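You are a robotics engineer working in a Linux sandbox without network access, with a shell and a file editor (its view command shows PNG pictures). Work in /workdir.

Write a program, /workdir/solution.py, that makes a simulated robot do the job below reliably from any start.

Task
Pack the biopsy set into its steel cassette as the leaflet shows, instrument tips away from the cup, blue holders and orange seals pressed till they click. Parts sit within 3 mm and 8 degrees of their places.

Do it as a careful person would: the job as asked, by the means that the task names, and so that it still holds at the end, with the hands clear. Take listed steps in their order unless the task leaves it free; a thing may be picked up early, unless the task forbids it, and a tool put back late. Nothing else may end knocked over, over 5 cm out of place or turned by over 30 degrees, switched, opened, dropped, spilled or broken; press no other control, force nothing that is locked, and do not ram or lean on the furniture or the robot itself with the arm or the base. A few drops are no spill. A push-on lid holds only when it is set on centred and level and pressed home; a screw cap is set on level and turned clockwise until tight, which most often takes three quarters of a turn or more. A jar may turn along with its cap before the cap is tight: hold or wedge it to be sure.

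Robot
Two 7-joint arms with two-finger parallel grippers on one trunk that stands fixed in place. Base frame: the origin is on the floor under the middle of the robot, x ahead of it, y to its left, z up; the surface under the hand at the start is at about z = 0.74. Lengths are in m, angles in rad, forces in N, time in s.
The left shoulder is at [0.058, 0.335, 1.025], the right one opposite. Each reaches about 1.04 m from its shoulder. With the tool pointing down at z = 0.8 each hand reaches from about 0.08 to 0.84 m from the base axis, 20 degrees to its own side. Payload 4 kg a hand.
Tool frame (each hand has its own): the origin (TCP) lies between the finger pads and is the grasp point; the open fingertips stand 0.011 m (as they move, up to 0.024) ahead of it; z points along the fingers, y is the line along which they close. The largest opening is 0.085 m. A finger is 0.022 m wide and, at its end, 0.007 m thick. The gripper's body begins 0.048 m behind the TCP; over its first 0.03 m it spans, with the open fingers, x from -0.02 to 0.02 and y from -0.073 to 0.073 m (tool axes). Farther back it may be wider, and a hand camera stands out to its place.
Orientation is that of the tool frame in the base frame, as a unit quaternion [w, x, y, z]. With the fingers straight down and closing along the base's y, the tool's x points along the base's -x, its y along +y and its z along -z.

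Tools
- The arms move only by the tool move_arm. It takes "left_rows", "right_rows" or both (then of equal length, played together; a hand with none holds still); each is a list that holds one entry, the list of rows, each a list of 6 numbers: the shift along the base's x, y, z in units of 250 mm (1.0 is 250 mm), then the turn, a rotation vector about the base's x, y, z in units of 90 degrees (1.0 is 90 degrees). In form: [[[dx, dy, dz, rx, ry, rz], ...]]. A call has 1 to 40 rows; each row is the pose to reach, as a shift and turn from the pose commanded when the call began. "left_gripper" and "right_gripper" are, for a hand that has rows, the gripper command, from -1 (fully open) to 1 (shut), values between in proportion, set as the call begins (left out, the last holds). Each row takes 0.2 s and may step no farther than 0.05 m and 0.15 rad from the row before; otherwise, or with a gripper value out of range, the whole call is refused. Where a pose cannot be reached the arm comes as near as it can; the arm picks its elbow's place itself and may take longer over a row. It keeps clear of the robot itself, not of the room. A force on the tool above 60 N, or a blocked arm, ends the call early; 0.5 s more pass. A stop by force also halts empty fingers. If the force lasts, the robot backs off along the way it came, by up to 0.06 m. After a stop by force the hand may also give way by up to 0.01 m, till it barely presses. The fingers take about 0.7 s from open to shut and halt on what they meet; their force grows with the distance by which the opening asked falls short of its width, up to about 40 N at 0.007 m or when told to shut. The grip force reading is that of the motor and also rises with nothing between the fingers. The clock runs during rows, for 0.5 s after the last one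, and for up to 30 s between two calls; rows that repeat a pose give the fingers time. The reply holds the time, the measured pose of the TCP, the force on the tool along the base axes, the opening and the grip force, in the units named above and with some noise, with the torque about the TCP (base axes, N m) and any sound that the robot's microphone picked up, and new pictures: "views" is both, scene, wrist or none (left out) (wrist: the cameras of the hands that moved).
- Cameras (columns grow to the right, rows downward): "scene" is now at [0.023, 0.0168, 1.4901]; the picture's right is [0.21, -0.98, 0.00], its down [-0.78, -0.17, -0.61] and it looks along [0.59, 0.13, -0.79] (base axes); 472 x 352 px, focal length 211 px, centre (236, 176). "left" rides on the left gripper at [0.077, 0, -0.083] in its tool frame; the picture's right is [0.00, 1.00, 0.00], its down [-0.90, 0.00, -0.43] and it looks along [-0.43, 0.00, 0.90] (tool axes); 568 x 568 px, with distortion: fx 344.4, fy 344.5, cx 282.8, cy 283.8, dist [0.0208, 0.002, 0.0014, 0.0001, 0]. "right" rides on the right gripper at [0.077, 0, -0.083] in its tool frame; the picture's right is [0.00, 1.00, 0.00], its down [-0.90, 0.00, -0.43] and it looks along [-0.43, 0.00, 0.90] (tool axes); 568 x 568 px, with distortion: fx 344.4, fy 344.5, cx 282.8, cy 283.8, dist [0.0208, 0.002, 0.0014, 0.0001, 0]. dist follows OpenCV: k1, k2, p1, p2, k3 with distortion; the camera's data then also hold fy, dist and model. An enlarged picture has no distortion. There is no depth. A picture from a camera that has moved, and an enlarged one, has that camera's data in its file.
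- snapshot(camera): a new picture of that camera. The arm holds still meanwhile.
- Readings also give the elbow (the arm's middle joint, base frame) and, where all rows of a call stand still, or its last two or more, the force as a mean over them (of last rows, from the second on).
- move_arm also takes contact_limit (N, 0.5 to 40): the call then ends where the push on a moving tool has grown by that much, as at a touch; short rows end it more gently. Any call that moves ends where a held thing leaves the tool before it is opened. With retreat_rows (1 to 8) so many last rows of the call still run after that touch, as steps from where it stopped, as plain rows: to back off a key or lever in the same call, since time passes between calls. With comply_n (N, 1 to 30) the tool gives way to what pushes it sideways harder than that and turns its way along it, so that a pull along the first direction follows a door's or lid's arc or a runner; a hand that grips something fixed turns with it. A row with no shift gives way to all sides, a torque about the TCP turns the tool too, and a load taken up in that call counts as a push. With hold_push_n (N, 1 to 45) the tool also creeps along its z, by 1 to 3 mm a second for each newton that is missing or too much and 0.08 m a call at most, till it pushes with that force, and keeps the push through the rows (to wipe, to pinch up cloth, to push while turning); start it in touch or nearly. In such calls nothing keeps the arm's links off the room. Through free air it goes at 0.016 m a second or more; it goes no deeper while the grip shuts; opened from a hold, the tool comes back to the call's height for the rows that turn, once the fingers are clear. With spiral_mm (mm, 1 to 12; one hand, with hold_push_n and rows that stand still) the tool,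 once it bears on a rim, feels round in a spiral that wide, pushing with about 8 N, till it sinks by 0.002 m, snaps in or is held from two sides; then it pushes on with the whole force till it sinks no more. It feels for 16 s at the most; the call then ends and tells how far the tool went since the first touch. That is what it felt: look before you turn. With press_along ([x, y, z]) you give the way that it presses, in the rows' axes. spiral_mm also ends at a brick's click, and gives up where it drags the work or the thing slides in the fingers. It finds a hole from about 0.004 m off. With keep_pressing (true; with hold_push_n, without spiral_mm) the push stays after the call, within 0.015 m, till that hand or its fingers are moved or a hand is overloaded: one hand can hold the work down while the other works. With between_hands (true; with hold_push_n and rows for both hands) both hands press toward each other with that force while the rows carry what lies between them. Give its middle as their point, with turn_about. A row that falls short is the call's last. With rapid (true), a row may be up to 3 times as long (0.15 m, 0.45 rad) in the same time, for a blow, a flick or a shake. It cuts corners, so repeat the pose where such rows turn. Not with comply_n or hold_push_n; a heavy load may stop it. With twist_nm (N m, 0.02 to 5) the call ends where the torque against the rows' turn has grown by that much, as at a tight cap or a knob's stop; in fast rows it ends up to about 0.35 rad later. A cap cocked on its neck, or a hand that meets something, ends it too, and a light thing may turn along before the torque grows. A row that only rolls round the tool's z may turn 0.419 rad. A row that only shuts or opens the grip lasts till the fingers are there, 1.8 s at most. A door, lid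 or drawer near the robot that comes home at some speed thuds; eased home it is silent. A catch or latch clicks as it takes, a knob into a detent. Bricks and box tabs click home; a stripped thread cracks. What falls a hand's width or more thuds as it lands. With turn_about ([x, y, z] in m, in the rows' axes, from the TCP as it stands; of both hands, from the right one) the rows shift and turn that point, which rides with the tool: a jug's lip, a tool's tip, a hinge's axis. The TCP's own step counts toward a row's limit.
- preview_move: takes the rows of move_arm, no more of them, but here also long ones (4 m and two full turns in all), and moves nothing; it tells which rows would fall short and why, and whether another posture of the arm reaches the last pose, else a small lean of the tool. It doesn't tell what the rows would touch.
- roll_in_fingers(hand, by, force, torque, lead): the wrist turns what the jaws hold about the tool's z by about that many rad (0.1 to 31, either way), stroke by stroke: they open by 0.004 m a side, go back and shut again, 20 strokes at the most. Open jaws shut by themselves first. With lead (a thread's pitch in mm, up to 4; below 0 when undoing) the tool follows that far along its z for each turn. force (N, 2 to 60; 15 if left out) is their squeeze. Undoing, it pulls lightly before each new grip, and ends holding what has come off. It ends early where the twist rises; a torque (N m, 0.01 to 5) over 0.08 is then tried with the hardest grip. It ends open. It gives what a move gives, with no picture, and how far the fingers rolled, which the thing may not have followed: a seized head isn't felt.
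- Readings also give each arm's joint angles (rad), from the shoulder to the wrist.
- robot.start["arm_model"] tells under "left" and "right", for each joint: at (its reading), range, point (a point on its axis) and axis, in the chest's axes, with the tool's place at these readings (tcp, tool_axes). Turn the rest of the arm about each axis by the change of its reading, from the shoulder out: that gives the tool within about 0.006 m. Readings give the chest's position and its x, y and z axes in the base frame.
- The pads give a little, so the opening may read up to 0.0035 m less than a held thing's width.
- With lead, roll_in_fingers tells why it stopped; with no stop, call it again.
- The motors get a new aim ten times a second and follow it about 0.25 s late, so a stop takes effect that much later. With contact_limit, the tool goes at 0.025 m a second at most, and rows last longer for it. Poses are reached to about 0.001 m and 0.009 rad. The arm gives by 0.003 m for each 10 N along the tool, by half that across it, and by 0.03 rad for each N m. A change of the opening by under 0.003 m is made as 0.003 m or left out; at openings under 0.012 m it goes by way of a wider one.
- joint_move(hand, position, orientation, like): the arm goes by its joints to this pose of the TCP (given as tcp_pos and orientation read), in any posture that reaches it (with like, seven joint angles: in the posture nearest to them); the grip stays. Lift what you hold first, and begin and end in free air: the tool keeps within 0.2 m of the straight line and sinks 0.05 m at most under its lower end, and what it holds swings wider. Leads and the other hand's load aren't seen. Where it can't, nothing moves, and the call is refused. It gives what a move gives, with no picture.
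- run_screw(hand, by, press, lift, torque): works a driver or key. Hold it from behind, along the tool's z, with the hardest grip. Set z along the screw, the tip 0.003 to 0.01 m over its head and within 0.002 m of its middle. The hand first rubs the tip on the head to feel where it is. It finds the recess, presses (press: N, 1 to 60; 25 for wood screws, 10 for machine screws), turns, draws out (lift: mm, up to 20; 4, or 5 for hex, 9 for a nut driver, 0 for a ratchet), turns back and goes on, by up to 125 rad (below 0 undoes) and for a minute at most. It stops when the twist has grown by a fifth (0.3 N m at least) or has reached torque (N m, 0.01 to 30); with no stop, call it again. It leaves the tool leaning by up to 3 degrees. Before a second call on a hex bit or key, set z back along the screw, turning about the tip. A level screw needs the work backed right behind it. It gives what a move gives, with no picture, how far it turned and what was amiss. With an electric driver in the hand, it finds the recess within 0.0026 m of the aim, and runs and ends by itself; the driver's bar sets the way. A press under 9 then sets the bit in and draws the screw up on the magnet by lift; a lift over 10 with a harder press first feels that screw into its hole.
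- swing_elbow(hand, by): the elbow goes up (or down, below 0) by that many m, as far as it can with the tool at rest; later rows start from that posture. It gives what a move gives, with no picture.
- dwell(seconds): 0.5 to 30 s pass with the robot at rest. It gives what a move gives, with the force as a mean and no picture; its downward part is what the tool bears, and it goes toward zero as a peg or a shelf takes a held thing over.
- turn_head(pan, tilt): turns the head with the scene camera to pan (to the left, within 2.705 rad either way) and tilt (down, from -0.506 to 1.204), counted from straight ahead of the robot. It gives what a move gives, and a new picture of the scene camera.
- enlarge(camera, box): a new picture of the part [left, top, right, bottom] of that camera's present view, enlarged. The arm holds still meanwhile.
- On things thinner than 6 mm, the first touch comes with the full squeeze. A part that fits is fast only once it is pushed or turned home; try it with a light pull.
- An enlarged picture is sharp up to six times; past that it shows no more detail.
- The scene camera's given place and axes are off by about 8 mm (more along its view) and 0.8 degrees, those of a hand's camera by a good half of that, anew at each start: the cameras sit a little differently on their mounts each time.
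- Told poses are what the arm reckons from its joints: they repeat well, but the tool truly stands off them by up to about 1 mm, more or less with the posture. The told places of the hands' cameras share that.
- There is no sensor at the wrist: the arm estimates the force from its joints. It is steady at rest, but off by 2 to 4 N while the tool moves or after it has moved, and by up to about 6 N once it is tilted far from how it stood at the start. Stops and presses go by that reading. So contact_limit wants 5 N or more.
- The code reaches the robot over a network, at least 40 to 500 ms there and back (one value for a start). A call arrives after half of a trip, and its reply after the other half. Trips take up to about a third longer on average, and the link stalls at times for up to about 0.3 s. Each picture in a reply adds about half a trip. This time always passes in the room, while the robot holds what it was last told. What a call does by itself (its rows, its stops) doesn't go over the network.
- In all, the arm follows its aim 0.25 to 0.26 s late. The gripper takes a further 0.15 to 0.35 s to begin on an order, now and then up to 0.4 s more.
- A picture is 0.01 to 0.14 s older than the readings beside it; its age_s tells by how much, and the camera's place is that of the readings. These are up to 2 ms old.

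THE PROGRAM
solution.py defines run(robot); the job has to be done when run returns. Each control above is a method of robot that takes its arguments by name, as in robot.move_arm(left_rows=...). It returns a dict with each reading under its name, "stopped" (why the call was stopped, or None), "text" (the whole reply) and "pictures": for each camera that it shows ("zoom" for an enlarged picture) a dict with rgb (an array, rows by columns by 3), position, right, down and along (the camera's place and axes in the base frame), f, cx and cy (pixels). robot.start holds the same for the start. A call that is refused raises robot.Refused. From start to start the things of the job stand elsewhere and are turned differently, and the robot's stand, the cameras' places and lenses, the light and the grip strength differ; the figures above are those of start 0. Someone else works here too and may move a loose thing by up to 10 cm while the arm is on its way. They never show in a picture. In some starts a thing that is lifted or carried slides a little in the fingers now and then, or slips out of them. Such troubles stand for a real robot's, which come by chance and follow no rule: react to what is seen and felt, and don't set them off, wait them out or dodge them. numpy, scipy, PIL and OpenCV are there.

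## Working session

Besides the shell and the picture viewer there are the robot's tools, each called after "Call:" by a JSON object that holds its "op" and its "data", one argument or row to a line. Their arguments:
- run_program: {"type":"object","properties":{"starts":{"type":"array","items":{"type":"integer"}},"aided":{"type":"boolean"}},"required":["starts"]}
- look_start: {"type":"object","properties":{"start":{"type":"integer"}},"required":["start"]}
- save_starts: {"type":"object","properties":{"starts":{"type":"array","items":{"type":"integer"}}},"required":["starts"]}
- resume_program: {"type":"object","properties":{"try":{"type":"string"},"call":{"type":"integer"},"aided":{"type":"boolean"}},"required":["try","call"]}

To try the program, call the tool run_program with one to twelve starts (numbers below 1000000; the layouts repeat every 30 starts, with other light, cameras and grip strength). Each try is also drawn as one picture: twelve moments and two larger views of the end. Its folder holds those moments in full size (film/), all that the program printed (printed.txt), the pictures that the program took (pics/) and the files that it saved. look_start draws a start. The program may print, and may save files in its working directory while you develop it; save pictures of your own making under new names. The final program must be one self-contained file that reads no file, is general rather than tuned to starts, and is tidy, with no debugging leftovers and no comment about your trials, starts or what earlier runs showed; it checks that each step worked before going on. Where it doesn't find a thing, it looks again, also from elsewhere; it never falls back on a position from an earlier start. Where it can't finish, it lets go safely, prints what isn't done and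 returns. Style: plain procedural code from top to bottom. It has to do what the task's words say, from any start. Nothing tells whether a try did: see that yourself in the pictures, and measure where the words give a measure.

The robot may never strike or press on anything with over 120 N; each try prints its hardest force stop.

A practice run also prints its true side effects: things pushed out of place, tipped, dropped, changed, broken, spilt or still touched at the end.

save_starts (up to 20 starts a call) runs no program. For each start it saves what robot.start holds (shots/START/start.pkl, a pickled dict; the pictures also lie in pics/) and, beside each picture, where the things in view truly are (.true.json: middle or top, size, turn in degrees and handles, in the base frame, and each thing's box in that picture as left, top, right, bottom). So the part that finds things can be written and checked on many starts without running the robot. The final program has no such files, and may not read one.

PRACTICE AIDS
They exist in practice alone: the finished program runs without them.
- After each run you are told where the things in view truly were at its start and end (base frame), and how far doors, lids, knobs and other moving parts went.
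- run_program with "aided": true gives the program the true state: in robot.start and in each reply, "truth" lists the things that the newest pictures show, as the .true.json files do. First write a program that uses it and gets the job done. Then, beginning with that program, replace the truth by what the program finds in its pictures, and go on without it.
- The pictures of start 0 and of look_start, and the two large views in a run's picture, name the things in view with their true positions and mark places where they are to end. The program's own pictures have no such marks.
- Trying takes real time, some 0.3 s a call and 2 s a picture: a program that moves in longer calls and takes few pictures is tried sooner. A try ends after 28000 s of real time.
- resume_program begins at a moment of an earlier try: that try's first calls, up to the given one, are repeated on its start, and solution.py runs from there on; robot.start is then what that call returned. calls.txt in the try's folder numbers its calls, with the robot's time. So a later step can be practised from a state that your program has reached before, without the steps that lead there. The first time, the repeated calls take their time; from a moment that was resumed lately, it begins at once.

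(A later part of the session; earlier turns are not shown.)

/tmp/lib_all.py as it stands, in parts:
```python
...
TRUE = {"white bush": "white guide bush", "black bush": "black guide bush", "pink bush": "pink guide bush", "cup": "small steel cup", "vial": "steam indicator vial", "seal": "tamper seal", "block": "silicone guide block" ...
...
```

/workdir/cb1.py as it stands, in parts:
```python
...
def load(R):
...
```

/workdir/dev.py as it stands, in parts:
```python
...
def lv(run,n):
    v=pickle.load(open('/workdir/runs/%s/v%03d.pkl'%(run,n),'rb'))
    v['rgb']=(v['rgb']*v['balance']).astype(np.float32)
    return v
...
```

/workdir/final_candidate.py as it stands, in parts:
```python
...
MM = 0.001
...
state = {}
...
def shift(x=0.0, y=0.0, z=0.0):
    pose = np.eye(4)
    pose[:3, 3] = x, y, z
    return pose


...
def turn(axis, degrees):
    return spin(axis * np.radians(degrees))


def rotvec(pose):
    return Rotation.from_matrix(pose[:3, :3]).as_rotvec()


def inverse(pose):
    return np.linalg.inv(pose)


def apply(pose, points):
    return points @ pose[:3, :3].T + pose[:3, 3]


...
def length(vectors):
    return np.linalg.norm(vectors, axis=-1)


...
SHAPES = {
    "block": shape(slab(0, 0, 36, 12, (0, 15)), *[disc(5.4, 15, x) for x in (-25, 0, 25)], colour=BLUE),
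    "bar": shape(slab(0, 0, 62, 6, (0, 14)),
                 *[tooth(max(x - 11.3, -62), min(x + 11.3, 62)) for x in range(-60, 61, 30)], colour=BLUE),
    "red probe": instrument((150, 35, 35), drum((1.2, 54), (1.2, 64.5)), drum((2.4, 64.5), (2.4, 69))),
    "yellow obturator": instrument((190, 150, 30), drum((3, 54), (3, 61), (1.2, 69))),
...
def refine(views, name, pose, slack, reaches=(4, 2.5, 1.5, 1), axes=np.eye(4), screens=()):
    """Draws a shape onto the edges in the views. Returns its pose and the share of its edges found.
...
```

Call:
{"op": "run_program", "data": {
  "starts": [133,137,138,139,150,151],
  "aided": true
}}

```text
start 133: the program ran to its end; ended at 1198 s after 713 calls; force stops 0; side effects: none; picture: runs/029_start133/film.png
truly, at the start (base frame, m): ball probe middle [0.568, 0.154, 0.765], turned 180.0 degrees; blunt obturator middle [0.568, 0.222, 0.765], turned 180.0 degrees; tissue tamper middle [0.568, 0.12, 0.765], turned 180.0 degrees; depth gauge middle [0.567, 0.189, 0.765], turned -180.0 degrees; white guide bush middle [0.66, -0.275, 0.762], turned -90.0 degrees; black guide bush middle [0.66, -0.315, 0.762], turned -90.0 degrees; pink guide bush middle [0.503, -0.384, 0.754], turned -177.0 degrees; small steel cup middle [0.467, -0.337, 0.762], turned -90.0 degrees; steam indicator vial middle [0.542, -0.384, 0.756], turned -107.0 degrees; cassette lid middle [0.552, -0.05, 0.766], turned -90.0 degrees; notched silicone bar middle [0.714, 0.288, 0.746], turned 88.0 degrees; notched silicone bar middle [0.737, 0.163, 0.754], turned -95.0 degrees; silicone guide block middle [0.724, -0.329, 0.755], turned -128.0 degrees; tamper seal middle [0.432, 0.003, 0.748], turned 140.0 degrees; tamper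 seal middle [0.622, -0.33, 0.756], turned -115.0 degrees; biopsy set board middle [0.635, -0.05, 0.755], turned -90.0 degrees
truly, at the end (base frame, m): ball probe middle [0.67, -0.007, 0.769], turned -90.0 degrees; blunt obturator middle [0.7, -0.007, 0.769], turned -90.0 degrees; tissue tamper middle [0.731, -0.007, 0.769], turned -90.0 degrees; depth gauge middle [0.76, -0.01, 0.769], turned -90.0 degrees; white guide bush middle [0.665, -0.136, 0.771], turned -88.0 degrees; small steel cup middle [0.757, -0.125, 0.766], turned -1.0 degrees; cassette lid middle [0.552, -0.05, 0.766], turned -90.0 degrees; notched silicone bar middle [0.715, 0.028, 0.764], turned -90.0 degrees; notched silicone bar middle [0.715, -0.056, 0.764], turned 90.0 degrees; silicone guide block middle [0.69, -0.136, 0.76], turned -91.0 degrees; tamper seal middle [0.432, 0.003, 0.748], turned 140.0 degrees
Mishap with the green tamper: it is not in its place
Mishap with the yellow obturator: it is not in its place
Mishap with the purple gauge: no grip reaches it
Mishap with the purple gauge: no grip reaches it
Mishap with the purple gauge: no grip reaches it
Mishap with the purple gauge: no grip reaches it
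Mishap with the purple gauge: no grip reaches it
Mishap with the purple gauge: no grip reaches it
Mishap with the purple gauge: no grip reaches it
Mishap with the purple gauge: no grip reaches it
Stopped, purple gauge: no grip reaches it
Not done: purple gauge, lid, seal, seal

start 137: the program ran to its end; ended at 479 s after 240 calls; force stops 0; side effects: none; picture: runs/029_start137/film.png
truly, at the start (base frame, m): ball probe middle [0.468, 0.204, 0.765], turned 180.0 degrees; blunt obturator middle [0.468, 0.272, 0.765], turned 180.0 degrees; tissue tamper middle [0.468, 0.17, 0.765], turned 180.0 degrees; depth gauge middle [0.467, 0.239, 0.765], turned -180.0 degrees; white guide bush middle [0.584, -0.229, 0.762], turned 77.0 degrees; black guide bush middle [0.56, -0.265, 0.762], turned -90.0 degrees; pink guide bush middle [0.642, -0.169, 0.762], turned -61.0 degrees; small steel cup middle [0.522, -0.378, 0.754], turned -37.0 degrees; steam indicator vial middle [0.348, -0.206, 0.756], turned -151.0 degrees; cassette lid middle [0.452, 0.0, 0.766], turned -90.0 degrees; notched silicone bar middle [0.658, 0.273, 0.754], turned -152.0 degrees; notched silicone bar middle [0.625, 0.2, 0.759], turned -90.0 degrees; silicone guide block middle [0.665, -0.285, 0.755], turned 6.0 degrees; tamper seal middle [0.392, -0.335, 0.748], turned -72.0 degrees; tamper seal middle [0.714, -0.304, 0.748], turned 49.0 degrees; biopsy set board middle [0.535, 0.0, 0.755], turned -90.0 degrees
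truly, at the end (base frame, m): ball probe middle [0.468, 0.204, 0.765], turned 180.0 degrees; blunt obturator middle [0.468, 0.272, 0.765], turned -180.0 degrees; tissue tamper middle [0.468, 0.17, 0.765], turned -180.0 degrees; depth gauge middle [0.468, 0.239, 0.765], turned -180.0 degrees; white guide bush middle [0.584, -0.229, 0.762], turned 77.0 degrees; pink guide bush middle [0.642, -0.169, 0.762], turned -60.0 degrees; small steel cup middle [0.522, -0.378, 0.754], turned -37.0 degrees; steam indicator vial middle [0.348, -0.206, 0.756], turned -151.0 degrees; cassette lid middle [0.452, 0.0, 0.766], turned -90.0 degrees; notched silicone bar middle [0.5, 0.004, 0.789], turned 180.0 degrees; notched silicone bar middle [0.625, 0.2, 0.759], turned -90.0 degrees; silicone guide block middle [0.591, -0.086, 0.76], turned 90.0 degrees; tamper seal middle [0.392, -0.335, 0.748], turned -72.0 degrees; tamper seal middle [0.714, -0.304, 0.748], turned 49.0 degrees
Mishap with the bar: the fingers missed it
Mishap with the bar: it is no longer there
Mishap with the bar: it is no longer there
Mishap with the bar: it is no longer there
Mishap with the bar: the fingers missed it
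Mishap with the bar: it is no longer there
Mishap with the bar: the fingers missed it
Mishap with the bar: the fingers missed it
Mishap with the bar: it is no longer there
Mishap with the bar: it is no longer there
Stopped, bar: it is no longer there
Not done: bar, bar, purple gauge, green tamper, yellow obturator, red probe, white bush, black bush, pink bush, vial, cup, lid, seal, seal

start 138: the program ran to its end; ended at 1326 s after 785 calls; force stops 0; side effects: none; picture: runs/029_start138/film.png
truly, at the start (base frame, m): ball probe middle [0.618, 0.254, 0.765], turned 180.0 degrees; blunt obturator middle [0.618, 0.322, 0.765], turned 180.0 degrees; tissue tamper middle [0.618, 0.22, 0.765], turned 180.0 degrees; depth gauge middle [0.617, 0.289, 0.765], turned -180.0 degrees; white guide bush middle [0.749, -0.173, 0.762], turned 79.0 degrees; black guide bush middle [0.715, -0.249, 0.754], turned -70.0 degrees; pink guide bush middle [0.499, -0.223, 0.746], turned -103.0 degrees; small steel cup middle [0.503, -0.163, 0.759], turned 72.0 degrees; steam indicator vial middle [0.59, -0.193, 0.764], turned -145.0 degrees; cassette lid middle [0.602, 0.05, 0.766], turned -90.0 degrees; notched silicone bar middle [0.79, 0.367, 0.751], turned 90.0 degrees; notched silicone bar middle [0.651, 0.447, 0.746], turned 163.0 degrees; silicone guide block middle [0.782, -0.216, 0.755], turned 2.0 degrees; tamper seal middle [0.786, -0.308, 0.748], turned -119.0 degrees; tamper seal middle [0.498, 0.066, 0.748], turned 84.0 degrees; biopsy set board middle [0.685, 0.05, 0.755], turned -90.0 degrees
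truly, at the end (base frame, m): ball probe middle [0.72, 0.093, 0.769], turned -90.0 degrees; blunt obturator middle [0.75, 0.093, 0.769], turned -90.0 degrees; tissue tamper middle [0.78, 0.09, 0.769], turned -90.0 degrees; depth gauge middle [0.81, 0.092, 0.769], turned -90.0 degrees; small steel cup middle [0.807, -0.023, 0.766], turned -47.0 degrees; cassette lid middle [0.602, 0.05, 0.766], turned -90.0 degrees; notched silicone bar middle [0.765, 0.044, 0.764], turned 90.0 degrees; notched silicone bar middle [0.765, 0.128, 0.764], turned 90.0 degrees; tamper seal middle [0.498, 0.066, 0.748], turned 84.0 degrees
Mishap with the block: the fingers missed it
Mishap with the yellow obturator: it is not in its place
Mishap with the red probe: it is not in its place
Mishap with the green tamper: no grip reaches it
Mishap with the green tamper: no grip reaches it
Mishap with the green tamper: no grip reaches it
Mishap with the green tamper: no grip reaches it
Mishap with the green tamper: no grip reaches it
Mishap with the green tamper: no grip reaches it
Mishap with the green tamper: no grip reaches it
Stopped, green tamper: no grip reaches it
Not done: green tamper, lid, seal, seal

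start 139: the program ran to its end; ended at 1301 s after 798 calls; force stops 0; side effects: none; picture: runs/029_start139/film.png
truly, at the start (base frame, m): ball probe middle [0.518, 0.204, 0.765], turned 180.0 degrees; blunt obturator middle [0.518, 0.272, 0.765], turned 180.0 degrees; tissue tamper middle [0.518, 0.17, 0.765], turned 180.0 degrees; depth gauge middle [0.517, 0.239, 0.765], turned -180.0 degrees; white guide bush middle [0.61, -0.225, 0.762], turned -90.0 degrees; black guide bush middle [0.61, -0.265, 0.762], turned -90.0 degrees; small steel cup middle [0.735, -0.341, 0.754], turned -18.0 degrees; steam indicator vial middle [0.386, 0.084, 0.756], turned 76.0 degrees; cassette lid middle [0.502, 0.0, 0.766], turned -90.0 degrees; notched silicone bar middle [0.765, 0.263, 0.753], turned 0.0 degrees; notched silicone bar middle [0.547, 0.362, 0.746], turned 58.0 degrees; silicone guide block middle [0.678, -0.227, 0.755], turned 126.0 degrees; tamper seal middle [0.423, -0.321, 0.748], turned -82.0 degrees; tamper seal middle [0.645, -0.334, 0.748], turned 141.0 degrees; biopsy set board middle [0.585, 0.0, 0.755], turned -90.0 degrees; instrument cassette middle [0.665, 0.0, 0.775], turned -90.0 degrees
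truly, at the end (base frame, m): ball probe middle [0.62, 0.045, 0.769], turned -90.0 degrees; blunt obturator middle [0.651, 0.044, 0.769], turned -90.0 degrees; tissue tamper middle [0.679, 0.044, 0.769], turned -90.0 degrees; depth gauge middle [0.709, 0.043, 0.769], turned -90.0 degrees; white guide bush middle [0.616, -0.085, 0.771], turned -113.0 degrees; black guide bush middle [0.641, -0.085, 0.771], turned -95.0 degrees; pink guide bush middle [0.666, -0.085, 0.771], turned 130.0 degrees; small steel cup middle [0.707, -0.074, 0.766], turned -3.0 degrees; steam indicator vial middle [0.645, -0.049, 0.768], turned 47.0 degrees; cassette lid middle [0.665, 0.001, 0.798], turned -90.0 degrees; notched silicone bar middle [0.665, 0.078, 0.764], turned -90.0 degrees; notched silicone bar middle [0.665, -0.006, 0.764], turned 90.0 degrees; silicone guide block middle [0.64, -0.085, 0.76], turned 90.0 degrees; tamper seal middle [0.664, -0.13, 0.8], turned 155.0 degrees
Mishap with the green tamper: it is not in its place
Mishap with the red probe: it is not in its place
The set is packed and sealed.

start 150: the program ran to its end; ended at 1340 s after 796 calls; force stops 0; side effects: none; picture: runs/029_start150/film.png
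truly, at the start (base frame, m): ball probe middle [0.568, 0.304, 0.765], turned 180.0 degrees; blunt obturator middle [0.568, 0.372, 0.765], turned 180.0 degrees; tissue tamper middle [0.568, 0.27, 0.765], turned 180.0 degrees; depth gauge middle [0.567, 0.339, 0.765], turned -180.0 degrees; white guide bush middle [0.698, -0.125, 0.762], turned -74.0 degrees; black guide bush middle [0.688, -0.179, 0.762], turned -104.0 degrees; pink guide bush middle [0.44, -0.068, 0.754], turned -98.0 degrees; small steel cup middle [0.536, -0.139, 0.762], turned -21.0 degrees; steam indicator vial middle [0.555, -0.226, 0.756], turned 132.0 degrees; cassette lid middle [0.552, 0.1, 0.766], turned -90.0 degrees; notched silicone bar middle [0.585, 0.497, 0.746], turned -177.0 degrees; notched silicone bar middle [0.703, 0.387, 0.754], turned -51.0 degrees; silicone guide block middle [0.772, -0.184, 0.755], turned -132.0 degrees; tamper seal middle [0.477, -0.087, 0.756], turned 2.0 degrees; tamper seal middle [0.618, -0.276, 0.748], turned 166.0 degrees; biopsy set board middle [0.635, 0.1, 0.755], turned -90.0 degrees
truly, at the end (base frame, m): ball probe middle [0.669, 0.144, 0.769], turned -91.0 degrees; blunt obturator middle [0.699, 0.144, 0.769], turned -90.0 degrees; tissue tamper middle [0.729, 0.144, 0.769], turned -91.0 degrees; depth gauge middle [0.76, 0.143, 0.769], turned -90.0 degrees; white guide bush middle [0.666, 0.015, 0.771], turned -89.0 degrees; pink guide bush middle [0.715, 0.014, 0.771], turned -20.0 degrees; small steel cup middle [0.756, 0.026, 0.766], turned 8.0 degrees; steam indicator vial middle [0.694, 0.05, 0.768], turned 147.0 degrees; cassette lid middle [0.715, 0.101, 0.798], turned -90.0 degrees; notched silicone bar middle [0.715, 0.178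, 0.764], turned 90.0 degrees; notched silicone bar middle [0.714, 0.094, 0.764], turned 90.0 degrees; silicone guide block middle [0.69, 0.014, 0.76], turned -90.0 degrees; tamper seal middle [0.714, -0.03, 0.8], turned 47.0 degrees
Mishap with the yellow obturator: it is not in its place
Mishap with the red probe: it is not in its place
The set is packed and sealed.

start 151: the program ran to its end; ended at 1529 s after 869 calls; force stops 0; side effects: none; picture: runs/029_start151/film.png
truly, at the start (base frame, m): ball probe middle [0.518, 0.204, 0.765], turned 180.0 degrees; blunt obturator middle [0.518, 0.272, 0.765], turned 180.0 degrees; tissue tamper middle [0.518, 0.17, 0.765], turned 180.0 degrees; depth gauge middle [0.517, 0.239, 0.765], turned -180.0 degrees; white guide bush middle [0.637, -0.269, 0.762], turned -70.0 degrees; black guide bush middle [0.698, -0.305, 0.746], turned 3.0 degrees; pink guide bush middle [0.388, 0.012, 0.754], turned 171.0 degrees; small steel cup middle [0.645, -0.189, 0.762], turned -73.0 degrees; steam indicator vial middle [0.469, -0.241, 0.764], turned 176.0 degrees; cassette lid middle [0.502, 0.0, 0.766], turned -90.0 degrees; notched silicone bar middle [0.407, 0.241, 0.752], turned 180.0 degrees; notched silicone bar middle [0.689, 0.246, 0.754], turned 140.0 degrees; silicone guide block middle [0.695, -0.255, 0.755], turned -90.0 degrees; tamper seal middle [0.834, -0.301, 0.748], turned -116.0 degrees; tamper seal middle [0.531, -0.271, 0.756], turned -179.0 degrees; biopsy set board middle [0.585, 0.0, 0.755], turned -90.0 degrees
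truly, at the end (base frame, m): ball probe middle [0.62, 0.044, 0.769], turned -90.0 degrees; blunt obturator middle [0.651, 0.044, 0.769], turned -90.0 degrees; tissue tamper middle [0.68, 0.044, 0.769], turned -90.0 degrees; depth gauge middle [0.71, 0.044, 0.769], turned -90.0 degrees; white guide bush middle [0.616, -0.085, 0.771], turned -68.0 degrees; black guide bush middle [0.64, -0.085, 0.771], turned 124.0 degrees; pink guide bush middle [0.666, -0.085, 0.771], turned 92.0 degrees; small steel cup middle [0.707, -0.074, 0.766], turned -78.0 degrees; steam indicator vial middle [0.645, -0.05, 0.768], turned -155.0 degrees; cassette lid middle [0.665, 0.0, 0.798], turned -90.0 degrees; notched silicone bar middle [0.665, -0.006, 0.764], turned 89.0 degrees; notched silicone bar middle [0.665, 0.078, 0.764], turned -90.0 degrees; silicone guide block middle [0.64, -0.086, 0.76], turned -90.0 degrees; tamper seal middle [0.664, -0.13, 0.8], turned -68.0 degrees
Mishap with the bar: it slipped out of the fingers
Mishap with the purple gauge: it is not in its place
Mishap with the green tamper: it is not in its place
The set is packed and sealed.
```

```bash
cd /workdir && awk '/STEP bar/,0' runs/029_start137/log.txt | grep -v stock | cut -c1-260 | head -75
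```

```text
 208.3    51 STEP bar
 212.7    51      r [360.4, -519.7, 1030.7] [1.5, 4.8, -31.4] err [0.4, 0.3, 0.7] F [0.4, 0.0, 1.0] w 0.0275 0.0
 216.3    52      l [578.7, 210.3, 868.8] [-2.0, -17.8, -13.5] err [0.1, -0.7, -0.4] F [-0.5, -1.5, -2.4] w 0.0853 0.1
 217.6    52     photo 31 left
 219.6    52      l [597.0, 347.9, 869.1] [0.1, -17.9, 1.5] err [-0.2, 0.5, -0.1] F [1.1, -0.9, 0.5] w 0.0853 0.0
 220.9    52     photo 32 left
 220.9    53 examine bar 0.87/0 0.87/1 [649.5, 266.7, 752.5] [47.4, 95.3, 96.0] TRUE est-true [0.7, 0.6, -1.4] yaw -152.0 tilt 90 (est 89.6)
 220.9    53 settled [649.1, 266.8, 754.3] [47.7, 95.4, 95.4] TRUE est-true [0.3, 0.7, 0.3] yaw -152.0 tilt 90 (est 90.0)
 220.9    57 plan bar 22.23 546 | take left g58 18.2 [686, 230, 780, 18, 9, -51] | meeting left g58 0.6 [456, 26, 904, -10, 45, 148] | take right g7 0.4 [490, -30, 898, -2, -84, 139] | seat right g7 0.0 [607, 79, 788, 0, -16, 0]
 229.1    57      l [677.9, 224.4, 823.9] [18.7, 9.2, -51.0] err [-0.2, 0.1, -0.1] F [-0.6, -1.2, -0.1] w 0.0313 0.2
 230.4    57     photo 33 left
 230.4    57 last look bar 0.83 0.94 [0.7, -0.7, -0.3] [-0.1, -0.1, 0.3] TRUE est-true [1.0, 0.0, 0.0] yaw -152.0 tilt 90 (est 90.0)
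 231.7    57      l [682.6, 226.7, 801.1] [18.6, 9.1, -50.9] err [-0.2, 0.0, -0.3] F [1.2, -1.3, -0.1] w 0.0313 0.1
 232.9    57      l [682.6, 226.7, 801.1] [18.0, 8.9, -50.4] err [-0.3, 0.0, -0.4] F [1.1, -1.6, 0.6] w 0.0313 0.1
 234.1    57      l [682.8, 226.6, 802.0] [18.3, 9.6, -50.5] err [-0.3, -0.1, 0.3] F [-0.3, 0.4, -0.7] w 0.0313 0.1
 235.2    57      l [682.7, 226.7, 801.8] [18.2, 9.2, -50.8] err [-0.4, -0.0, 0.5] F [-0.2, -1.1, 0.1] w 0.0313 0.1
 237.7    57      l [686.5, 229.6, 778.7] [18.2, 9.2, -50.8] err [-0.3, 0.1, -0.6] F [-0.2, -1.7, 0.6] w 0.0313 0.1
 239.0    57      l [686.6, 229.3, 779.7] [18.2, 9.2, -50.8] err [-0.2, -0.2, 0.4] F [-1.0, -3.8, -0.5] w 0.0227 44.0
 240.4    57      l [686.9, 229.4, 809.4] [18.1, 9.1, -50.8] err [0.1, -0.1, 0.1] F [0.5, -2.5, -2.4] w 0.0227 44.5
 247.0    57      l [525.0, 86.6, 874.6] [-5.8, 21.6, 84.1] err [0.1, -0.1, -0.1] F [1.2, -1.6, -2.5] w 0.0227 44.0
 250.8    57      l [454.8, 25.6, 902.7] [-10.2, 44.8, 148.3] err [-0.7, 0.1, 0.0] F [1.1, 0.2, 0.1] w 0.0227 43.8
 252.0    57     photo 34 left
 252.0    57 in hand bar 0.27 [-0.2, -0.1, -0.5] [-0.0, 0.6, -0.3] TRUE est-true [0.4, 2.7, 5.6] yaw 60.0 tilt 71 (est 60.0)
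 257.4    57      r [463.5, -138.5, 937.6] [18.7, 80.7, -149.8] err [0.4, 0.3, 0.2] F [2.0, 1.8, 3.4] w 0.0197 0.0
 259.5    57      r [480.9, -72.3, 921.3] [-1.3, -83.7, 138.4] err [-0.1, 0.2, 0.0] F [0.9, -0.1, 4.2] w 0.0197 0.0
 260.8    57     photo 35 right
 260.8    57 last look bar 0.26 0.41 [-0.0, 0.4, -0.1] [0.1, 0.2, -0.0] TRUE est-true [0.4, 3.0, 5.4] yaw 60.0 tilt 71 (est 60.0)
 262.1    57      r [486.1, -48.0, 907.9] [-1.3, -83.7, 138.4] err [0.1, 0.1, 0.1] F [1.0, 0.8, 3.5] w 0.0197 0.1
 264.5    57      r [489.0, -34.3, 900.8] [-1.1, -83.7, 138.5] err [-0.8, -5.1, 3.5] F [-0.6, 0.1, 4.0] w 0.0197 0.1 stopped in row 8 (right hand): the force on the tool changed by as much as was asked; the commanded pose now lies on the row's line, as far alo
 266.2    57      r [481.2, -73.9, 922.6] [-1.3, -83.6, 138.3] err [0.1, -0.9, 0.3] F [0.3, 1.3, 3.6] w 0.0197 0.0
 266.2    57 TROUBLE bar the fingers missed it
 266.2    58 plan bar 4.01 20 | meeting left g58 0.6 [455, 25, 902, -11, 45, 148] | take right g7 0.4 [490, -30, 898, -2, -84, 139] | place right g7 0.0 [610, 187, 784, 6, -15, 45]
 271.8    58      r [386.5, -421.0, 1006.2] [18.4, 15.0, -60.4] err [-0.4, -0.1, 0.1] F [-0.4, 0.8, 1.2] w 0.0197 0.0
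 273.8    58      r [359.5, -519.2, 1029.6] [1.4, 4.6, -31.4] err [-0.5, 0.8, -0.4] F [-1.2, 1.4, 0.2] w 0.0197 0.1
 275.2    58      l [455.7, 28.4, 900.3] [-10.7, 44.6, 148.8] err [0.4, 3.0, -1.9] F [0.1, 0.6, -1.8] w 0.0224 43.5
 276.5    58     photo 36 left
 276.5    58 in hand bar 0.25 [-0.2, -0.1, -0.9] [-0.1, 0.5, -0.2] TRUE est-true [0.7, 2.2, 6.6] yaw 60.0 tilt 71 (est 60.2)
 281.8    58      r [465.0, -135.1, 934.7] [17.8, 81.4, -149.0] err [0.2, 1.0, -0.7] F [0.5, 0.0, 3.5] w 0.0197 0.1
 283.8    58      r [482.2, -69.1, 917.8] [-0.5, -84.3, 138.7] err [-0.8, 0.2, -1.1] F [-0.4, 1.2, 5.3] w 0.0197 0.1
 285.1    58     photo 37 right
 285.1    58 last look bar 0.24 0.40 [0.3, -0.0, -0.3] [0.1, 0.1, -0.0] TRUE est-true [1.0, 2.2, 6.3] yaw 60.0 tilt 71 (est 60.3)
 285.1    58 TROUBLE bar it is no longer there
 285.1    59 plan bar 4.05 3 | meeting left g58 0.6 [455, 25, 901, -12, 45, 148] | take right g7 0.4 [490, -30, 898, -2, -84, 139] | seat right g7 0.0 [607, 79, 788, 0, -16, 0]
 290.7    59      r [387.0, -420.5, 1005.0] [18.3, 14.9, -60.1] err [-0.3, -0.6, -0.3] F [1.9, -1.1, 2.4] w 0.0197 0.0
 292.7    59      r [359.4, -519.6, 1030.0] [1.4, 4.5, -31.3] err [-0.6, 0.4, 0.0] F [-1.3, -2.0, 0.7] w 0.0197 0.0
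 293.9    59      l [455.3, 27.6, 899.9] [-11.3, 44.4, 148.6] err [0.1, 2.6, -1.5] F [1.1, 0.2, 1.2] w 0.0224 43.9
 295.1    59     photo 38 left
 295.1    59 in hand bar 0.29 [-0.6, 0.0, -0.9] [-0.0, 0.9, -0.2] TRUE est-true [0.5, 2.8, 6.7] yaw 62.0 tilt 71 (est 60.5)
 300.6    59      r [464.3, -135.9, 934.0] [17.3, 82.1, -149.2] err [-0.3, 0.8, -1.1] F [0.2, -0.7, 4.5] w 0.0197 0.1
 302.6    59      r [482.5, -69.6, 918.0] [-0.3, -84.7, 138.2] err [-0.3, 0.4, -0.6] F [-0.2, 0.5, 4.3] w 0.0197 0.1
 303.9    59     photo 39 right
 303.9    59 last look bar 0.21 0.43 [0.2, 0.1, 0.2] [0.0, 0.1, -0.0] TRUE est-true [0.7, 2.9, 6.9] yaw 62.0 tilt 71 (est 60.4)
 303.9    59 TROUBLE bar it is no longer there
 303.9    59 plan bar 3.93 19 | meeting left g58 0.5 [455, 25, 901, -13, 46, 148] | take right g7 0.4 [490, -30, 898, -2, -84, 139] | place right g7 0.0 [610, 187, 784, 6, -15, 45]
 309.5    60      r [387.6, -419.9, 1005.2] [18.5, 14.7, -59.8] err [0.3, 0.1, -0.0] F [-0.9, -0.7, 2.5] w 0.0197 0.1
 311.5    60      r [359.6, -520.0, 1029.7] [1.4, 4.8, -31.3] err [-0.4, 0.0, -0.3] F [-1.2, 1.8, 0.9] w 0.0197 0.0
 312.7    60      l [455.1, 27.6, 899.1] [-12.7, 45.1, 148.5] err [0.4, 2.9, -1.4] F [1.8, -2.2, -0.5] w 0.0224 43.6
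 313.9    60     photo 40 left
 313.9    60 in hand bar 0.31 [-0.0, -0.3, -0.6] [-0.0, 0.3, -0.1] TRUE est-true [0.6, 2.7, 7.2] yaw 65.0 tilt 71 (est 60.3)
 319.3    60      r [464.5, -135.7, 935.0] [17.8, 81.6, -148.9] err [-0.1, 0.7, -0.9] F [0.0, 1.1, 4.2] w 0.0197 0.0
 321.1    60      r [481.8, -68.8, 918.9] [-0.8, -84.2, 138.9] err [-1.0, 0.9, -0.7] F [1.6, -0.1, 4.8] w 0.0197 0.0
 322.3    60     photo 41 right
 322.3    60 last look bar 0.24 0.44 [0.2, 0.4, -0.1] [0.1, 0.2, -0.1] TRUE est-true [0.7, 3.1, 7.1] yaw 65.0 tilt 71 (est 60.2)
 322.3    60 TROUBLE bar it is no longer there
 322.3    60 plan bar 3.94 3 | meeting left g58 0.5 [455, 25, 900, -13, 46, 148] | take right g7 0.4 [490, -30, 898, -2, -84, 139] | seat right g7 0.0 [607, 79, 788, 0, -16, 0]
 328.1    60      r [387.1, -419.2, 1005.0] [18.5, 14.3, -60.0] err [-0.2, 0.7, -0.5] F [-0.6, -1.1, 1.3] w 0.0197 0.1
 330.1    60      r [360.1, -519.0, 1029.6] [1.4, 4.6, -31.4] err [0.1, 1.0, -0.4] F [0.0, 1.0, 1.6] w 0.0197 0.0
 331.3    60      l [455.1, 27.7, 898.6] [-13.4, 44.9, 148.4] err [0.3, 3.1, -1.3] F [1.8, -1.5, 0.1] w 0.0224 44.0
 332.6    60     photo 42 left
 332.6    60 in hand bar 0.29 [0.2, 0.1, -0.1] [-0.0, -0.4, -0.1] TRUE est-true [0.7, 3.4, 7.2] yaw 66.0 tilt 71 (est 60.5)
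 337.9    60      r [464.5, -135.4, 935.0] [18.3, 81.1, -148.8] err [-0.1, 0.5, -1.0] F [0.1, 0.4, 4.2] w 0.0197 0.0
 339.5    60      r [482.0, -68.4, 918.5] [-1.6, -84.8, 139.3] err [-0.8, 0.6, -1.1] F [-1.1, -1.0, 4.7] w 0.0197 0.1
 340.8    60     photo 43 right
 340.8    60 last look bar 0.28 0.43 [0.6, -0.1, 0.4] [0.1, 0.2, -0.1] TRUE est-true [1.3, 3.4, 7.7] yaw 66.0 tilt 71 (est 60.4)
 342.1    60      r [488.0, -44.6, 905.8] [-1.3, -84.6, 139.3] err [-0.1, 0.3, -1.0] F [1.1, 0.0, 5.7] w 0.0197 0.0
```

```bash
cd /workdir && cat > sl1.py <<'E'
from dev import *
import re,os
cases=[]
for R in sys.argv[1:]:
    R=os.path.basename(R); last=None; inj=False
    for l in open('runs/%s/log.txt'%R):
        m=re.search(r'photo (\d+)',l)
        if m: last=int(m.group(1))
        if 'INJECT slide' in l or 'INJECT axial' in l: inj=True
        if 'last look' in l or 'STEP' in l: inj=False
        m=re.search(r'in hand ([a-z ]+) (\d\.\d\d).*TRUE est-true (\[.*?\])',l)
        if m: cases.append((R,last,m.group(1),float(m.group(2)),eval(m.group(3)),inj))
pickle.dump(cases,open('/tmp/sl.pkl','wb'))
print(len(cases))
for R,n,name,q,e,inj in cases:
    if length(np.array(e))>3.2:
        v=pickle.load(open('runs/%s/v%03d.pkl'%(R,n),'rb'))
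        print(R,n,name,q,e,'tool',np.round(-np.array(e)@v['tool'][:3,:3],1),'g',np.round(-v['tool'][2,:3],2),'INJ' if inj else '')
for k in sorted(set(c[2] for c in cases)):
    q=[c[3] for c in cases if c[2]==k and length(np.array(c[4]))<2.5]
    print(k,len(q),np.percentile(q,[0,5,25,50,100]))
E
python3 sl1.py runs/02[2345679]_start* | cut -c1-140
```

```text
1218
022_start13 121 seal 0.43 [-2.7, -0.2, 7.5] tool [1.6 0.5 7.8] g [-0.14 -0.    0.99] 
022_start13 123 seal 0.46 [-1.9, -1.1, 6.7] tool [1.1 0.6 6.9] g [-0.16  0.    0.99] 
022_start13 125 seal 0.46 [-2.0, 0.3, 5.2] tool [1.2 0.4 5.4] g [-0.15  0.01  0.99] 
022_start13 129 seal 0.77 [1.7, 2.0, 6.1] tool [-4.2  0.3  5.1] g [-0.28 -0.    0.96] 
022_start15 127 seal 0.74 [0.8, 2.6, 4.9] tool [-3.7  1.3  4. ] g [-0.28  0.    0.96] 
022_start18 93 pink bush 0.34 [-2.1, -0.1, -3.0] tool [ 3.7 -0.1 -0.2] g [-0.78  0.    0.62] 
023_start11 41 bar 0.33 [2.3, 4.4, 2.8] tool [-2.3 -0.2  5.2] g [ 0.   -0.87  0.5 ] 
023_start11 87 black bush 0.4 [-3.8, 0.8, 2.3] tool [ 1.6 -0.2  4.2] g [-0.62  0.    0.79] 
023_start48 43 bar 0.69 [-1.6, 1.5, -2.5] tool [ 2.7  1.5 -1.3] g [-0.53 -0.    0.85] 
023_start63 36 bar 0.18 [-4.9, 6.2, 13.1] tool [ 3.1  0.2 15. ] g [ 0.11 -0.5   0.86] 
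023_start63 38 bar 0.18 [-4.6, 6.0, 13.0] tool [ 3.  -0.  14.7] g [ 0.11 -0.5   0.86] 
023_start63 40 bar 0.17 [-4.6, 5.8, 12.6] tool [ 3.   0.  14.3] g [ 0.11 -0.5   0.86] 
023_start63 42 bar 0.18 [-4.7, 5.7, 13.2] tool [ 3.2 -0.3 14.8] g [ 0.11 -0.5   0.86] 
023_start63 44 bar 0.19 [-4.4, 5.2, 12.5] tool [ 3.1 -0.4 13.9] g [ 0.11 -0.5   0.86] 
023_start63 46 bar 0.18 [-4.2, 5.9, 13.4] tool [ 2.7 -0.4 15. ] g [ 0.11 -0.5   0.86] 
023_start63 48 bar 0.19 [-4.3, 5.8, 13.1] tool [ 2.8 -0.3 14.7] g [ 0.11 -0.5   0.86] 
023_start63 50 bar 0.2 [-4.5, 5.5, 12.5] tool [ 3.1 -0.1 14. ] g [ 0.12 -0.5   0.86] 
023_start63 52 bar 0.18 [-4.5, 5.9, 13.0] tool [ 2.9 -0.1 14.7] g [ 0.11 -0.5   0.86] 
023_start63 54 bar 0.18 [-4.3, 6.3, 13.1] tool [ 2.6  0.1 14.9] g [ 0.11 -0.5   0.86] 
023_start63 56 bar 0.23 [1.0, 0.7, 7.6] tool [-0.   0.7  7.7] g [0.13 0.   0.99] 
024_start11 130 bar 0.67 [2.3, -0.9, 2.5] tool [-2.9 -0.9  1.8] g [-0.27 -0.01  0.96] 
024_start74 117 cup 0.5 [1.5, 0.3, 3.6] tool [-2.5 -0.1  3. ] g [-0.29  0.    0.96] 
025_start11 41 bar 0.34 [1.9, 3.4, 1.7] tool [-1.9  0.2  3.8] g [-0.   -0.86  0.5 ] 
025_start75 199 pink bush 0.45 [0.3, 0.6, 5.5] tool [-1.7  0.3  5.3] g [-0.41  0.    0.91] INJ
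025_start76 90 red probe 0.5 [-0.1, -0.5, 11.5] tool [-1.1  0.1 11.5] g [-0.14 -0.    0.99] INJ
025_start76 92 red probe 0.49 [0.3, -1.1, 10.3] tool [-0.4 -0.3 10.4] g [-0.14 -0.    0.99] INJ
025_start76 94 red probe 0.48 [0.0, -0.5, 9.8] tool [-1.  -0.1  9.8] g [-0.15 -0.01  0.99] INJ
025_start77 49 bar 0.64 [-0.4, -0.5, 3.3] tool [-0.1 -0.5  3.3] g [-0.14 -0.01  0.99] INJ
025_start77 67 green tamper 0.49 [-2.4, -1.6, 9.8] tool [ 0.2 -0.2 10.2] g [-0.13 -0.26  0.96] INJ
025_start77 69 green tamper 0.5 [0.3, -1.5, 7.9] tool [ 0.1 -0.3  8. ] g [-0.17  0.01  0.99] INJ
025_start77 71 green tamper 0.55 [0.2, -1.2, 5.1] tool [ 0.1 -0.2  5.2] g [-0.2   0.    0.98] INJ
025_start77 88 red probe 0.45 [0.3, -2.4, 10.1] tool [ 1.  -0.3 10.3] g [-0.14 -0.    0.99] INJ
025_start77 90 red probe 0.43 [-0.1, -1.4, 10.2] tool [-0.2  0.1 10.3] g [-0.16 -0.    0.99] INJ
025_start77 92 red probe 0.44 [-0.4, -2.3, 9.3] tool [0.7 0.4 9.6] g [-0.17 -0.01  0.99] INJ
025_start77 97 white bush 0.52 [-1.5, 0.1, 9.8] tool [0.1 0.2 9.9] g [-0.14  0.01  0.99] INJ
025_start77 129 vial 0.57 [-1.2, 1.3, 8.9] tool [-0.8  0.5  9. ] g [-0.27  0.    0.96] INJ
025_start77 131 vial 0.54 [-1.2, 0.9, 7.6] tool [-1.  -0.6  7.7] g [-0.3   0.    0.95] INJ
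025_start78 419 seal 0.87 [0.6, 0.3, -3.2] tool [ 0.9  0.6 -3.1] g [-0.34  0.    0.94] 
025_start94 114 vial 0.28 [3.7, 1.9, 8.5] tool [-5.3 -0.2  7.8] g [-0.14 -0.    0.99] INJ
026_start108 135 lid 0.28 [0.9, -0.3, 5.1] tool [-2.3 -0.3  4.6] g [-0.28 -0.    0.96] 
026_start95 34 bar 0.37 [1.0, 1.4, 4.5] tool [-0.8 -0.8  4.7] g [-0.12 -0.5   0.86] 
026_start95 36 bar 0.41 [1.2, -0.7, 3.3] tool [-1.6 -0.7  3.1] g [-0.14 -0.    0.99] 
026_start99 119 cup 0.55 [3.0, 0.5, 3.3] tool [-3.8 -0.3  2.3] g [-0.29  0.    0.96] 
027_start104 86 red probe 0.52 [-1.8, 3.1, 1.4] tool [-3.3  1.8  0.9] g [-0.14  0.    0.99] 
027_start109 70 yellow obturator 0.68 [0.5, -2.4, -3.3] tool [ 3.2  0.4 -2.5] g [-0.27 -0.26  0.93] 
027_start124 51 purple gauge 0.5 [0.7, 2.1, -3.2] tool [ 2.5 -0.2 -3. ] g [-0.13  0.26  0.96] 
029_start137 34 bar 0.27 [0.4, 2.7, 5.6] tool [0.7 0.6 6.2] g [0.24 0.5  0.83] 
029_start137 36 bar 0.25 [0.7, 2.2, 6.6] tool [1.5 1.3 6.7] g [0.24 0.5  0.83] 
029_start137 38 bar 0.29 [0.5, 2.8, 6.7] tool [1.1 1.  7.1] g [0.25 0.49 0.83] 
029_start137 40 bar 0.31 [0.6, 2.7, 7.2] tool [1.5 1.3 7.5] g [0.27 0.49 0.83] 
029_start137 42 bar 0.29 [0.7, 3.4, 7.2] tool [1.4 0.7 7.8] g [0.28 0.49 0.83] 
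029_start137 44 bar 0.25 [0.1, 2.6, 7.4] tool [1.2 1.5 7.6] g [0.27 0.48 0.84] 
029_start137 46 bar 0.27 [-0.2, 3.2, 7.2] tool [0.6 1.1 7.8] g [0.26 0.48 0.84] 
029_start137 48 bar 0.29 [-0.3, 3.6, 7.5] tool [0.4 1.  8.3] g [0.26 0.48 0.84] 
029_start137 50 bar 0.29 [-0.3, 3.1, 6.6] tool [0.4 0.8 7.2] g [0.25 0.47 0.84] 
029_start137 52 bar 0.28 [-0.3, 3.1, 6.6] tool [0.4 0.8 7.2] g [0.25 0.47 0.84] 
bar 250 [0.42 0.61 0.67 0.73 0.89]
black bush 84 [0.59 0.64 0.79 0.83 0.89]
block 73 [0.52 0.71 0.86 0.87 0.92]
cup 61 [0.5  0.67 0.78 0.81 0.91]
green tamper 64 [0.5  0.55 0.67 0.71 0.81]
lid 53 [0.37 0.45 0.54 0.59 0.65]
pink bush 86 [0.51 0.69 0.81 0.85 0.91]
purple gauge 64 [0.42 0.51 0.6  0.65 0.75]
red probe 60 [0.35 0.51 0.6  0.64 0.76]
seal 131 [0.52 0.69 0.8  0.83 0.95]
vial 63 [0.5  0.57 0.69 0.79 0.88]
white bush 68 [0.71 0.77 0.81 0.84 0.88]
yellow obturator 66 [0.41 0.53 0.65 0.69 0.81]
```

```bash
cd /workdir && cat > sl2.py <<'E'
import os
os.environ['OMP_NUM_THREADS']='1'; os.environ['OPENBLAS_NUM_THREADS']='1'
from dev import *
from multiprocessing import Pool
cv2.setNumThreads(1)
cases=pickle.load(open('/tmp/sl.pkl','rb'))
STARTS=[(x,z,a) for z in (0,4,8,12,16) for x in (0,-3,3) for a in (0,-8,8)]
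def work(c):
    R,n,name,q,e,inj=c
    v=lv(R,n); state.update(v['state']); held=state['held'][v['hand']]
    k=SHAPES[name]['corners']; ctr=(k.max(0)+k.min(0))/2
    p0=v['tool']@held['pose']
    t=min([t for t in state['truth'] if t['name']==TRUE[name]],key=lambda t:length(apply(p0,ctr)-t['centre']))
    out={}; piv=shift(z=0.012)
    for x,z,a in STARTS:
        p,q=refine([v],name,v['tool']@shift(x*MM,0,z*MM)@piv@turn(Y,a)@inverse(piv)@held['pose'],(1,0.5,2,0.7,3,0.7),axes=v['tool'])
        out[x,z,a]=(q,(apply(p,ctr)-t['centre'])/MM,(apply(p,ctr)-apply(p0,ctr))@v['tool'][:3,:3]/MM,np.degrees(rotvec(p@inverse(p0))@v['tool'][:3,1]))
    return c,out
if __name__=='__main__':
    sel=[c for i,c in enumerate(cases) if length(np.array(c[4]))>3.2] if sys.argv[1]=='bad' else cases
    with Pool(2) as P: res=P.map(work,sel,4)
    pickle.dump(res,open('/tmp/sl2_%s.pkl'%sys.argv[1],'wb'))
E
time python3 sl2.py bad; python3 - <<'E'
import pickle,numpy as np
for c,o in pickle.load(open('/tmp/sl2_bad.pkl','rb')):
    f=lambda ks:(lambda k:'%s %.2f err %.1f d %s a %.0f'%(k,o[k][0],np.linalg.norm(o[k][1]),np.round(o[k][2][::2]).astype(int).tolist(),o[k][3]))(max(ks,key=lambda k:o[k][0]))
    print(c[0][:3],c[0][9:],c[1],c[2][:6],'I' if c[5] else '','%.2f %.1f'%(o[0,0,0][0],np.linalg.norm(o[0,0,0][1])),'| z',f([k for k in o if k[0]==0==k[2]]),'| all',f(o))
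E
```

```text
022 13 121 seal  0.43 8.0 | z (0, 4, 0) 0.83 err 0.3 d [1, 7] a -3 | all (3, 4, -8) 0.88 err 2.6 d [2, 5] a -7
022 13 123 seal  0.46 7.1 | z (0, 4, 0) 0.53 err 4.0 d [-1, 4] a -1 | all (-3, 16, -8) 0.71 err 9.5 d [-4, 15] a -9
022 13 125 seal  0.46 5.6 | z (0, 8, 0) 0.61 err 3.2 d [0, 10] a -0 | all (3, 8, -8) 0.90 err 1.2 d [1, 8] a -14
022 13 129 seal  0.77 6.6 | z (0, 0, 0) 0.77 err 6.6 d [0, 2] a -3 | all (0, 0, -8) 0.83 err 6.6 d [0, 2] a -6
022 15 127 seal  0.74 5.6 | z (0, 4, 0) 0.78 err 4.5 d [0, 3] a -3 | all (3, 4, -8) 0.80 err 5.4 d [1, 3] a -8
022 18 93 pink b  0.34 3.7 | z (0, 4, 0) 0.88 err 4.7 d [1, 4] a -3 | all (3, 0, 0) 0.90 err 2.3 d [3, 2] a -3
023 11 41 bar  0.33 5.7 | z (0, 8, 0) 0.46 err 3.7 d [0, 9] a 1 | all (3, 8, 0) 0.48 err 6.2 d [3, 9] a -1
023 11 87 black   0.40 4.5 | z (0, 12, 0) 0.85 err 6.5 d [0, 9] a 2 | all (-3, 8, 8) 0.89 err 7.3 d [1, 10] a 8
023 48 43 bar  0.69 3.4 | z (0, 0, 0) 0.69 err 3.4 d [0, 1] a 1 | all (0, 0, 0) 0.69 err 3.4 d [0, 1] a 1
023 63 36 bar  0.18 15.3 | z (0, 12, 0) 0.31 err 3.2 d [0, 13] a -1 | all (3, 12, 8) 0.40 err 4.7 d [5, 19] a 9
023 63 38 bar  0.18 15.1 | z (0, 16, 0) 0.28 err 3.4 d [0, 15] a -0 | all (3, 12, 8) 0.39 err 4.8 d [6, 19] a 9
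023 63 40 bar  0.17 14.6 | z (0, 12, 0) 0.28 err 3.0 d [0, 13] a -1 | all (3, 12, 8) 0.38 err 5.0 d [5, 19] a 9
023 63 42 bar  0.18 15.1 | z (0, 12, 0) 0.26 err 3.0 d [0, 13] a -1 | all (3, 12, 8) 0.37 err 4.8 d [5, 19] a 9
023 63 44 bar  0.19 14.3 | z (0, 16, 0) 0.28 err 3.7 d [0, 17] a 1 | all (3, 12, 8) 0.38 err 5.1 d [6, 18] a 9
023 63 46 bar  0.18 15.3 | z (0, 12, 0) 0.27 err 2.9 d [0, 13] a -1 | all (3, 12, 8) 0.38 err 4.7 d [6, 19] a 9
023 63 48 bar  0.19 15.0 | z (0, 12, 0) 0.29 err 2.6 d [0, 13] a -1 | all (-3, 16, 8) 0.40 err 7.5 d [-1, 21] a 9
023 63 50 bar  0.20 14.4 | z (0, 12, 0) 0.29 err 2.7 d [0, 13] a -0 | all (3, 12, 8) 0.40 err 5.1 d [5, 19] a 9
023 63 52 bar  0.18 14.9 | z (0, 12, 0) 0.29 err 2.8 d [0, 13] a -1 | all (3, 12, 8) 0.39 err 5.0 d [5, 19] a 9
023 63 54 bar  0.18 15.1 | z (0, 12, 0) 0.29 err 2.6 d [0, 13] a -1 | all (3, 12, 8) 0.40 err 5.1 d [5, 19] a 9
023 63 56 bar  0.23 7.7 | z (0, 12, 0) 0.44 err 5.6 d [0, 13] a 1 | all (-3, 12, 0) 0.73 err 5.8 d [-3, 12] a 4
024 11 130 bar  0.67 3.5 | z (0, 0, 0) 0.67 err 3.5 d [0, 0] a -1 | all (0, 0, 0) 0.67 err 3.5 d [0, 0] a -1
024 74 117 cup  0.54 3.8 | z (0, 0, 0) 0.54 err 3.8 d [0, -2] a -1 | all (-3, 0, 0) 0.76 err 0.9 d [-3, 1] a 3
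025 11 41 bar  0.34 4.3 | z (0, 8, 0) 0.47 err 4.3 d [0, 8] a 0 | all (0, 8, 0) 0.47 err 4.3 d [0, 8] a 0
025 75 199 pink b I 0.45 5.6 | z (0, 8, 0) 0.62 err 1.0 d [0, 6] a 1 | all (-3, 8, 0) 0.72 err 3.6 d [-3, 9] a -1
025 76 90 red pr I 0.50 11.5 | z (0, 12, 0) 0.64 err 1.0 d [-1, 11] a 0 | all (-3, 16, -8) 0.70 err 5.8 d [-4, 17] a -8
025 76 92 red pr I 0.49 10.4 | z (0, 12, 0) 0.63 err 0.5 d [0, 11] a -0 | all (-3, 16, -8) 0.68 err 6.4 d [-3, 16] a -7
025 76 94 red pr I 0.48 9.8 | z (0, 16, 0) 0.62 err 6.4 d [-1, 17] a -0 | all (-3, 16, -8) 0.68 err 6.4 d [-3, 16] a -7
025 77 49 bar I 0.64 3.3 | z (0, 4, 0) 0.87 err 0.7 d [0, 5] a -0 | all (0, 4, 0) 0.87 err 0.7 d [0, 5] a -0
025 77 67 green  I 0.49 10.2 | z (0, 12, 0) 0.72 err 0.8 d [-1, 11] a 0 | all (0, 12, 0) 0.72 err 0.8 d [-1, 11] a 0
025 77 69 green  I 0.50 8.1 | z (0, 8, 0) 0.74 err 1.3 d [0, 8] a 1 | all (0, 8, 0) 0.74 err 1.3 d [0, 8] a 1
025 77 71 green  I 0.55 5.3 | z (0, 4, 0) 0.70 err 1.4 d [0, 5] a 1 | all (0, 4, 0) 0.70 err 1.4 d [0, 5] a 1
025 77 88 red pr I 0.45 10.4 | z (0, 16, 0) 0.61 err 6.0 d [0, 17] a -1 | all (-3, 16, -8) 0.67 err 6.9 d [-3, 17] a -8
025 77 90 red pr I 0.43 10.3 | z (0, 12, 0) 0.64 err 0.6 d [-1, 11] a -1 | all (-3, 12, 0) 0.68 err 4.3 d [-3, 13] a -1
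025 77 92 red pr I 0.44 9.6 | z (0, 16, 0) 0.62 err 5.6 d [0, 16] a -0 | all (-3, 12, 0) 0.66 err 3.6 d [-3, 12] a -1
025 77 97 white  I 0.52 9.9 | z (0, 8, 0) 0.78 err 0.6 d [0, 8] a -1 | all (0, 8, 0) 0.78 err 0.6 d [0, 8] a -1
025 77 129 vial I 0.57 9.1 | z (0, 8, 0) 0.78 err 0.7 d [0, 9] a -1 | all (0, 8, 0) 0.78 err 0.7 d [0, 9] a -1
025 77 131 vial I 0.54 7.8 | z (0, 8, 0) 0.87 err 1.2 d [-1, 7] a -3 | all (0, 8, 0) 0.87 err 1.2 d [-1, 7] a -3
025 78 419 seal  0.87 3.2 | z (0, 4, 0) 0.87 err 3.7 d [-1, 2] a 1 | all (-3, 4, 0) 0.91 err 6.1 d [-3, 4] a 3
025 94 114 vial I 0.28 9.5 | z (0, 8, 0) 0.50 err 6.5 d [0, 9] a -1 | all (3, 16, 0) 0.52 err 11.6 d [3, 14] a 2
026 108 135 lid  0.28 5.2 | z (0, 4, 0) 0.50 err 2.4 d [0, 4] a 1 | all (-3, 8, 0) 0.65 err 0.6 d [-2, 6] a 0
026 95 34 bar  0.37 4.8 | z (0, 8, 0) 0.71 err 1.8 d [-1, 7] a -0 | all (0, 8, 0) 0.71 err 1.8 d [-1, 7] a -0
026 95 36 bar  0.41 3.6 | z (0, 8, 0) 0.71 err 2.5 d [-1, 7] a -0 | all (0, 8, 0) 0.71 err 2.5 d [-1, 7] a -0
026 99 119 cup  0.55 4.5 | z (0, 0, 0) 0.55 err 4.5 d [0, 0] a -2 | all (-3, 4, 0) 0.76 err 1.2 d [-3, 3] a 2
027 104 86 red pr  0.52 3.9 | z (0, 4, 0) 0.55 err 5.0 d [-1, 5] a -1 | all (-3, 8, -8) 0.62 err 7.0 d [-5, 8] a -8
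027 109 70 yellow  0.68 4.1 | z (0, 4, 0) 0.71 err 5.7 d [-1, 3] a -1 | all (0, 4, 0) 0.71 err 5.7 d [-1, 3] a -1
027 124 51 purple  0.50 3.9 | z (0, 4, 0) 0.56 err 6.3 d [0, 3] a 1 | all (-3, 4, 0) 0.58 err 8.8 d [-3, 4] a 2
029 137 34 bar  0.27 6.2 | z (0, 16, 0) 0.39 err 9.6 d [0, 16] a 1 | all (-3, 16, 0) 0.49 err 10.7 d [-4, 16] a -1
029 137 36 bar  0.25 7.0 | z (0, 12, 0) 0.34 err 5.3 d [0, 11] a -1 | all (-3, 12, 0) 0.35 err 8.3 d [-3, 13] a -2
029 137 38 bar  0.29 7.3 | z (0, 12, 0) 0.37 err 5.2 d [0, 12] a -2 | all (-3, 16, 0) 0.47 err 10.2 d [-3, 16] a -2
029 137 40 bar  0.31 7.7 | z (0, 16, 0) 0.47 err 9.2 d [0, 16] a -0 | all (-3, 16, 0) 0.50 err 11.3 d [-3, 17] a -2
029 137 42 bar  0.29 8.0 | z (0, 16, 0) 0.42 err 8.6 d [0, 16] a -0 | all (-3, 16, 0) 0.48 err 10.7 d [-3, 17] a -1
029 137 44 bar  0.25 7.9 | z (0, 12, 0) 0.31 err 4.7 d [0, 12] a -2 | all (0, 12, 8) 0.36 err 10.5 d [3, 18] a 7
029 137 46 bar  0.27 7.9 | z (0, 12, 0) 0.39 err 4.1 d [0, 12] a -2 | all (-3, 16, 0) 0.43 err 9.7 d [-3, 17] a -1
029 137 48 bar  0.29 8.3 | z (0, 16, 0) 0.48 err 7.8 d [0, 16] a -0 | all (-3, 16, 0) 0.49 err 9.3 d [-3, 17] a -1
029 137 50 bar  0.29 7.3 | z (0, 16, 0) 0.48 err 8.1 d [0, 16] a 0 | all (-3, 16, 0) 0.50 err 10.0 d [-3, 17] a -1
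029 137 52 bar  0.28 7.2 | z (0, 16, 0) 0.46 err 8.0 d [0, 15] a -0 | all (-3, 16, 0) 0.50 err 10.1 d [-3, 17] a -2
real	0m19.009s
user	0m36.330s
sys	0m0.128s
```

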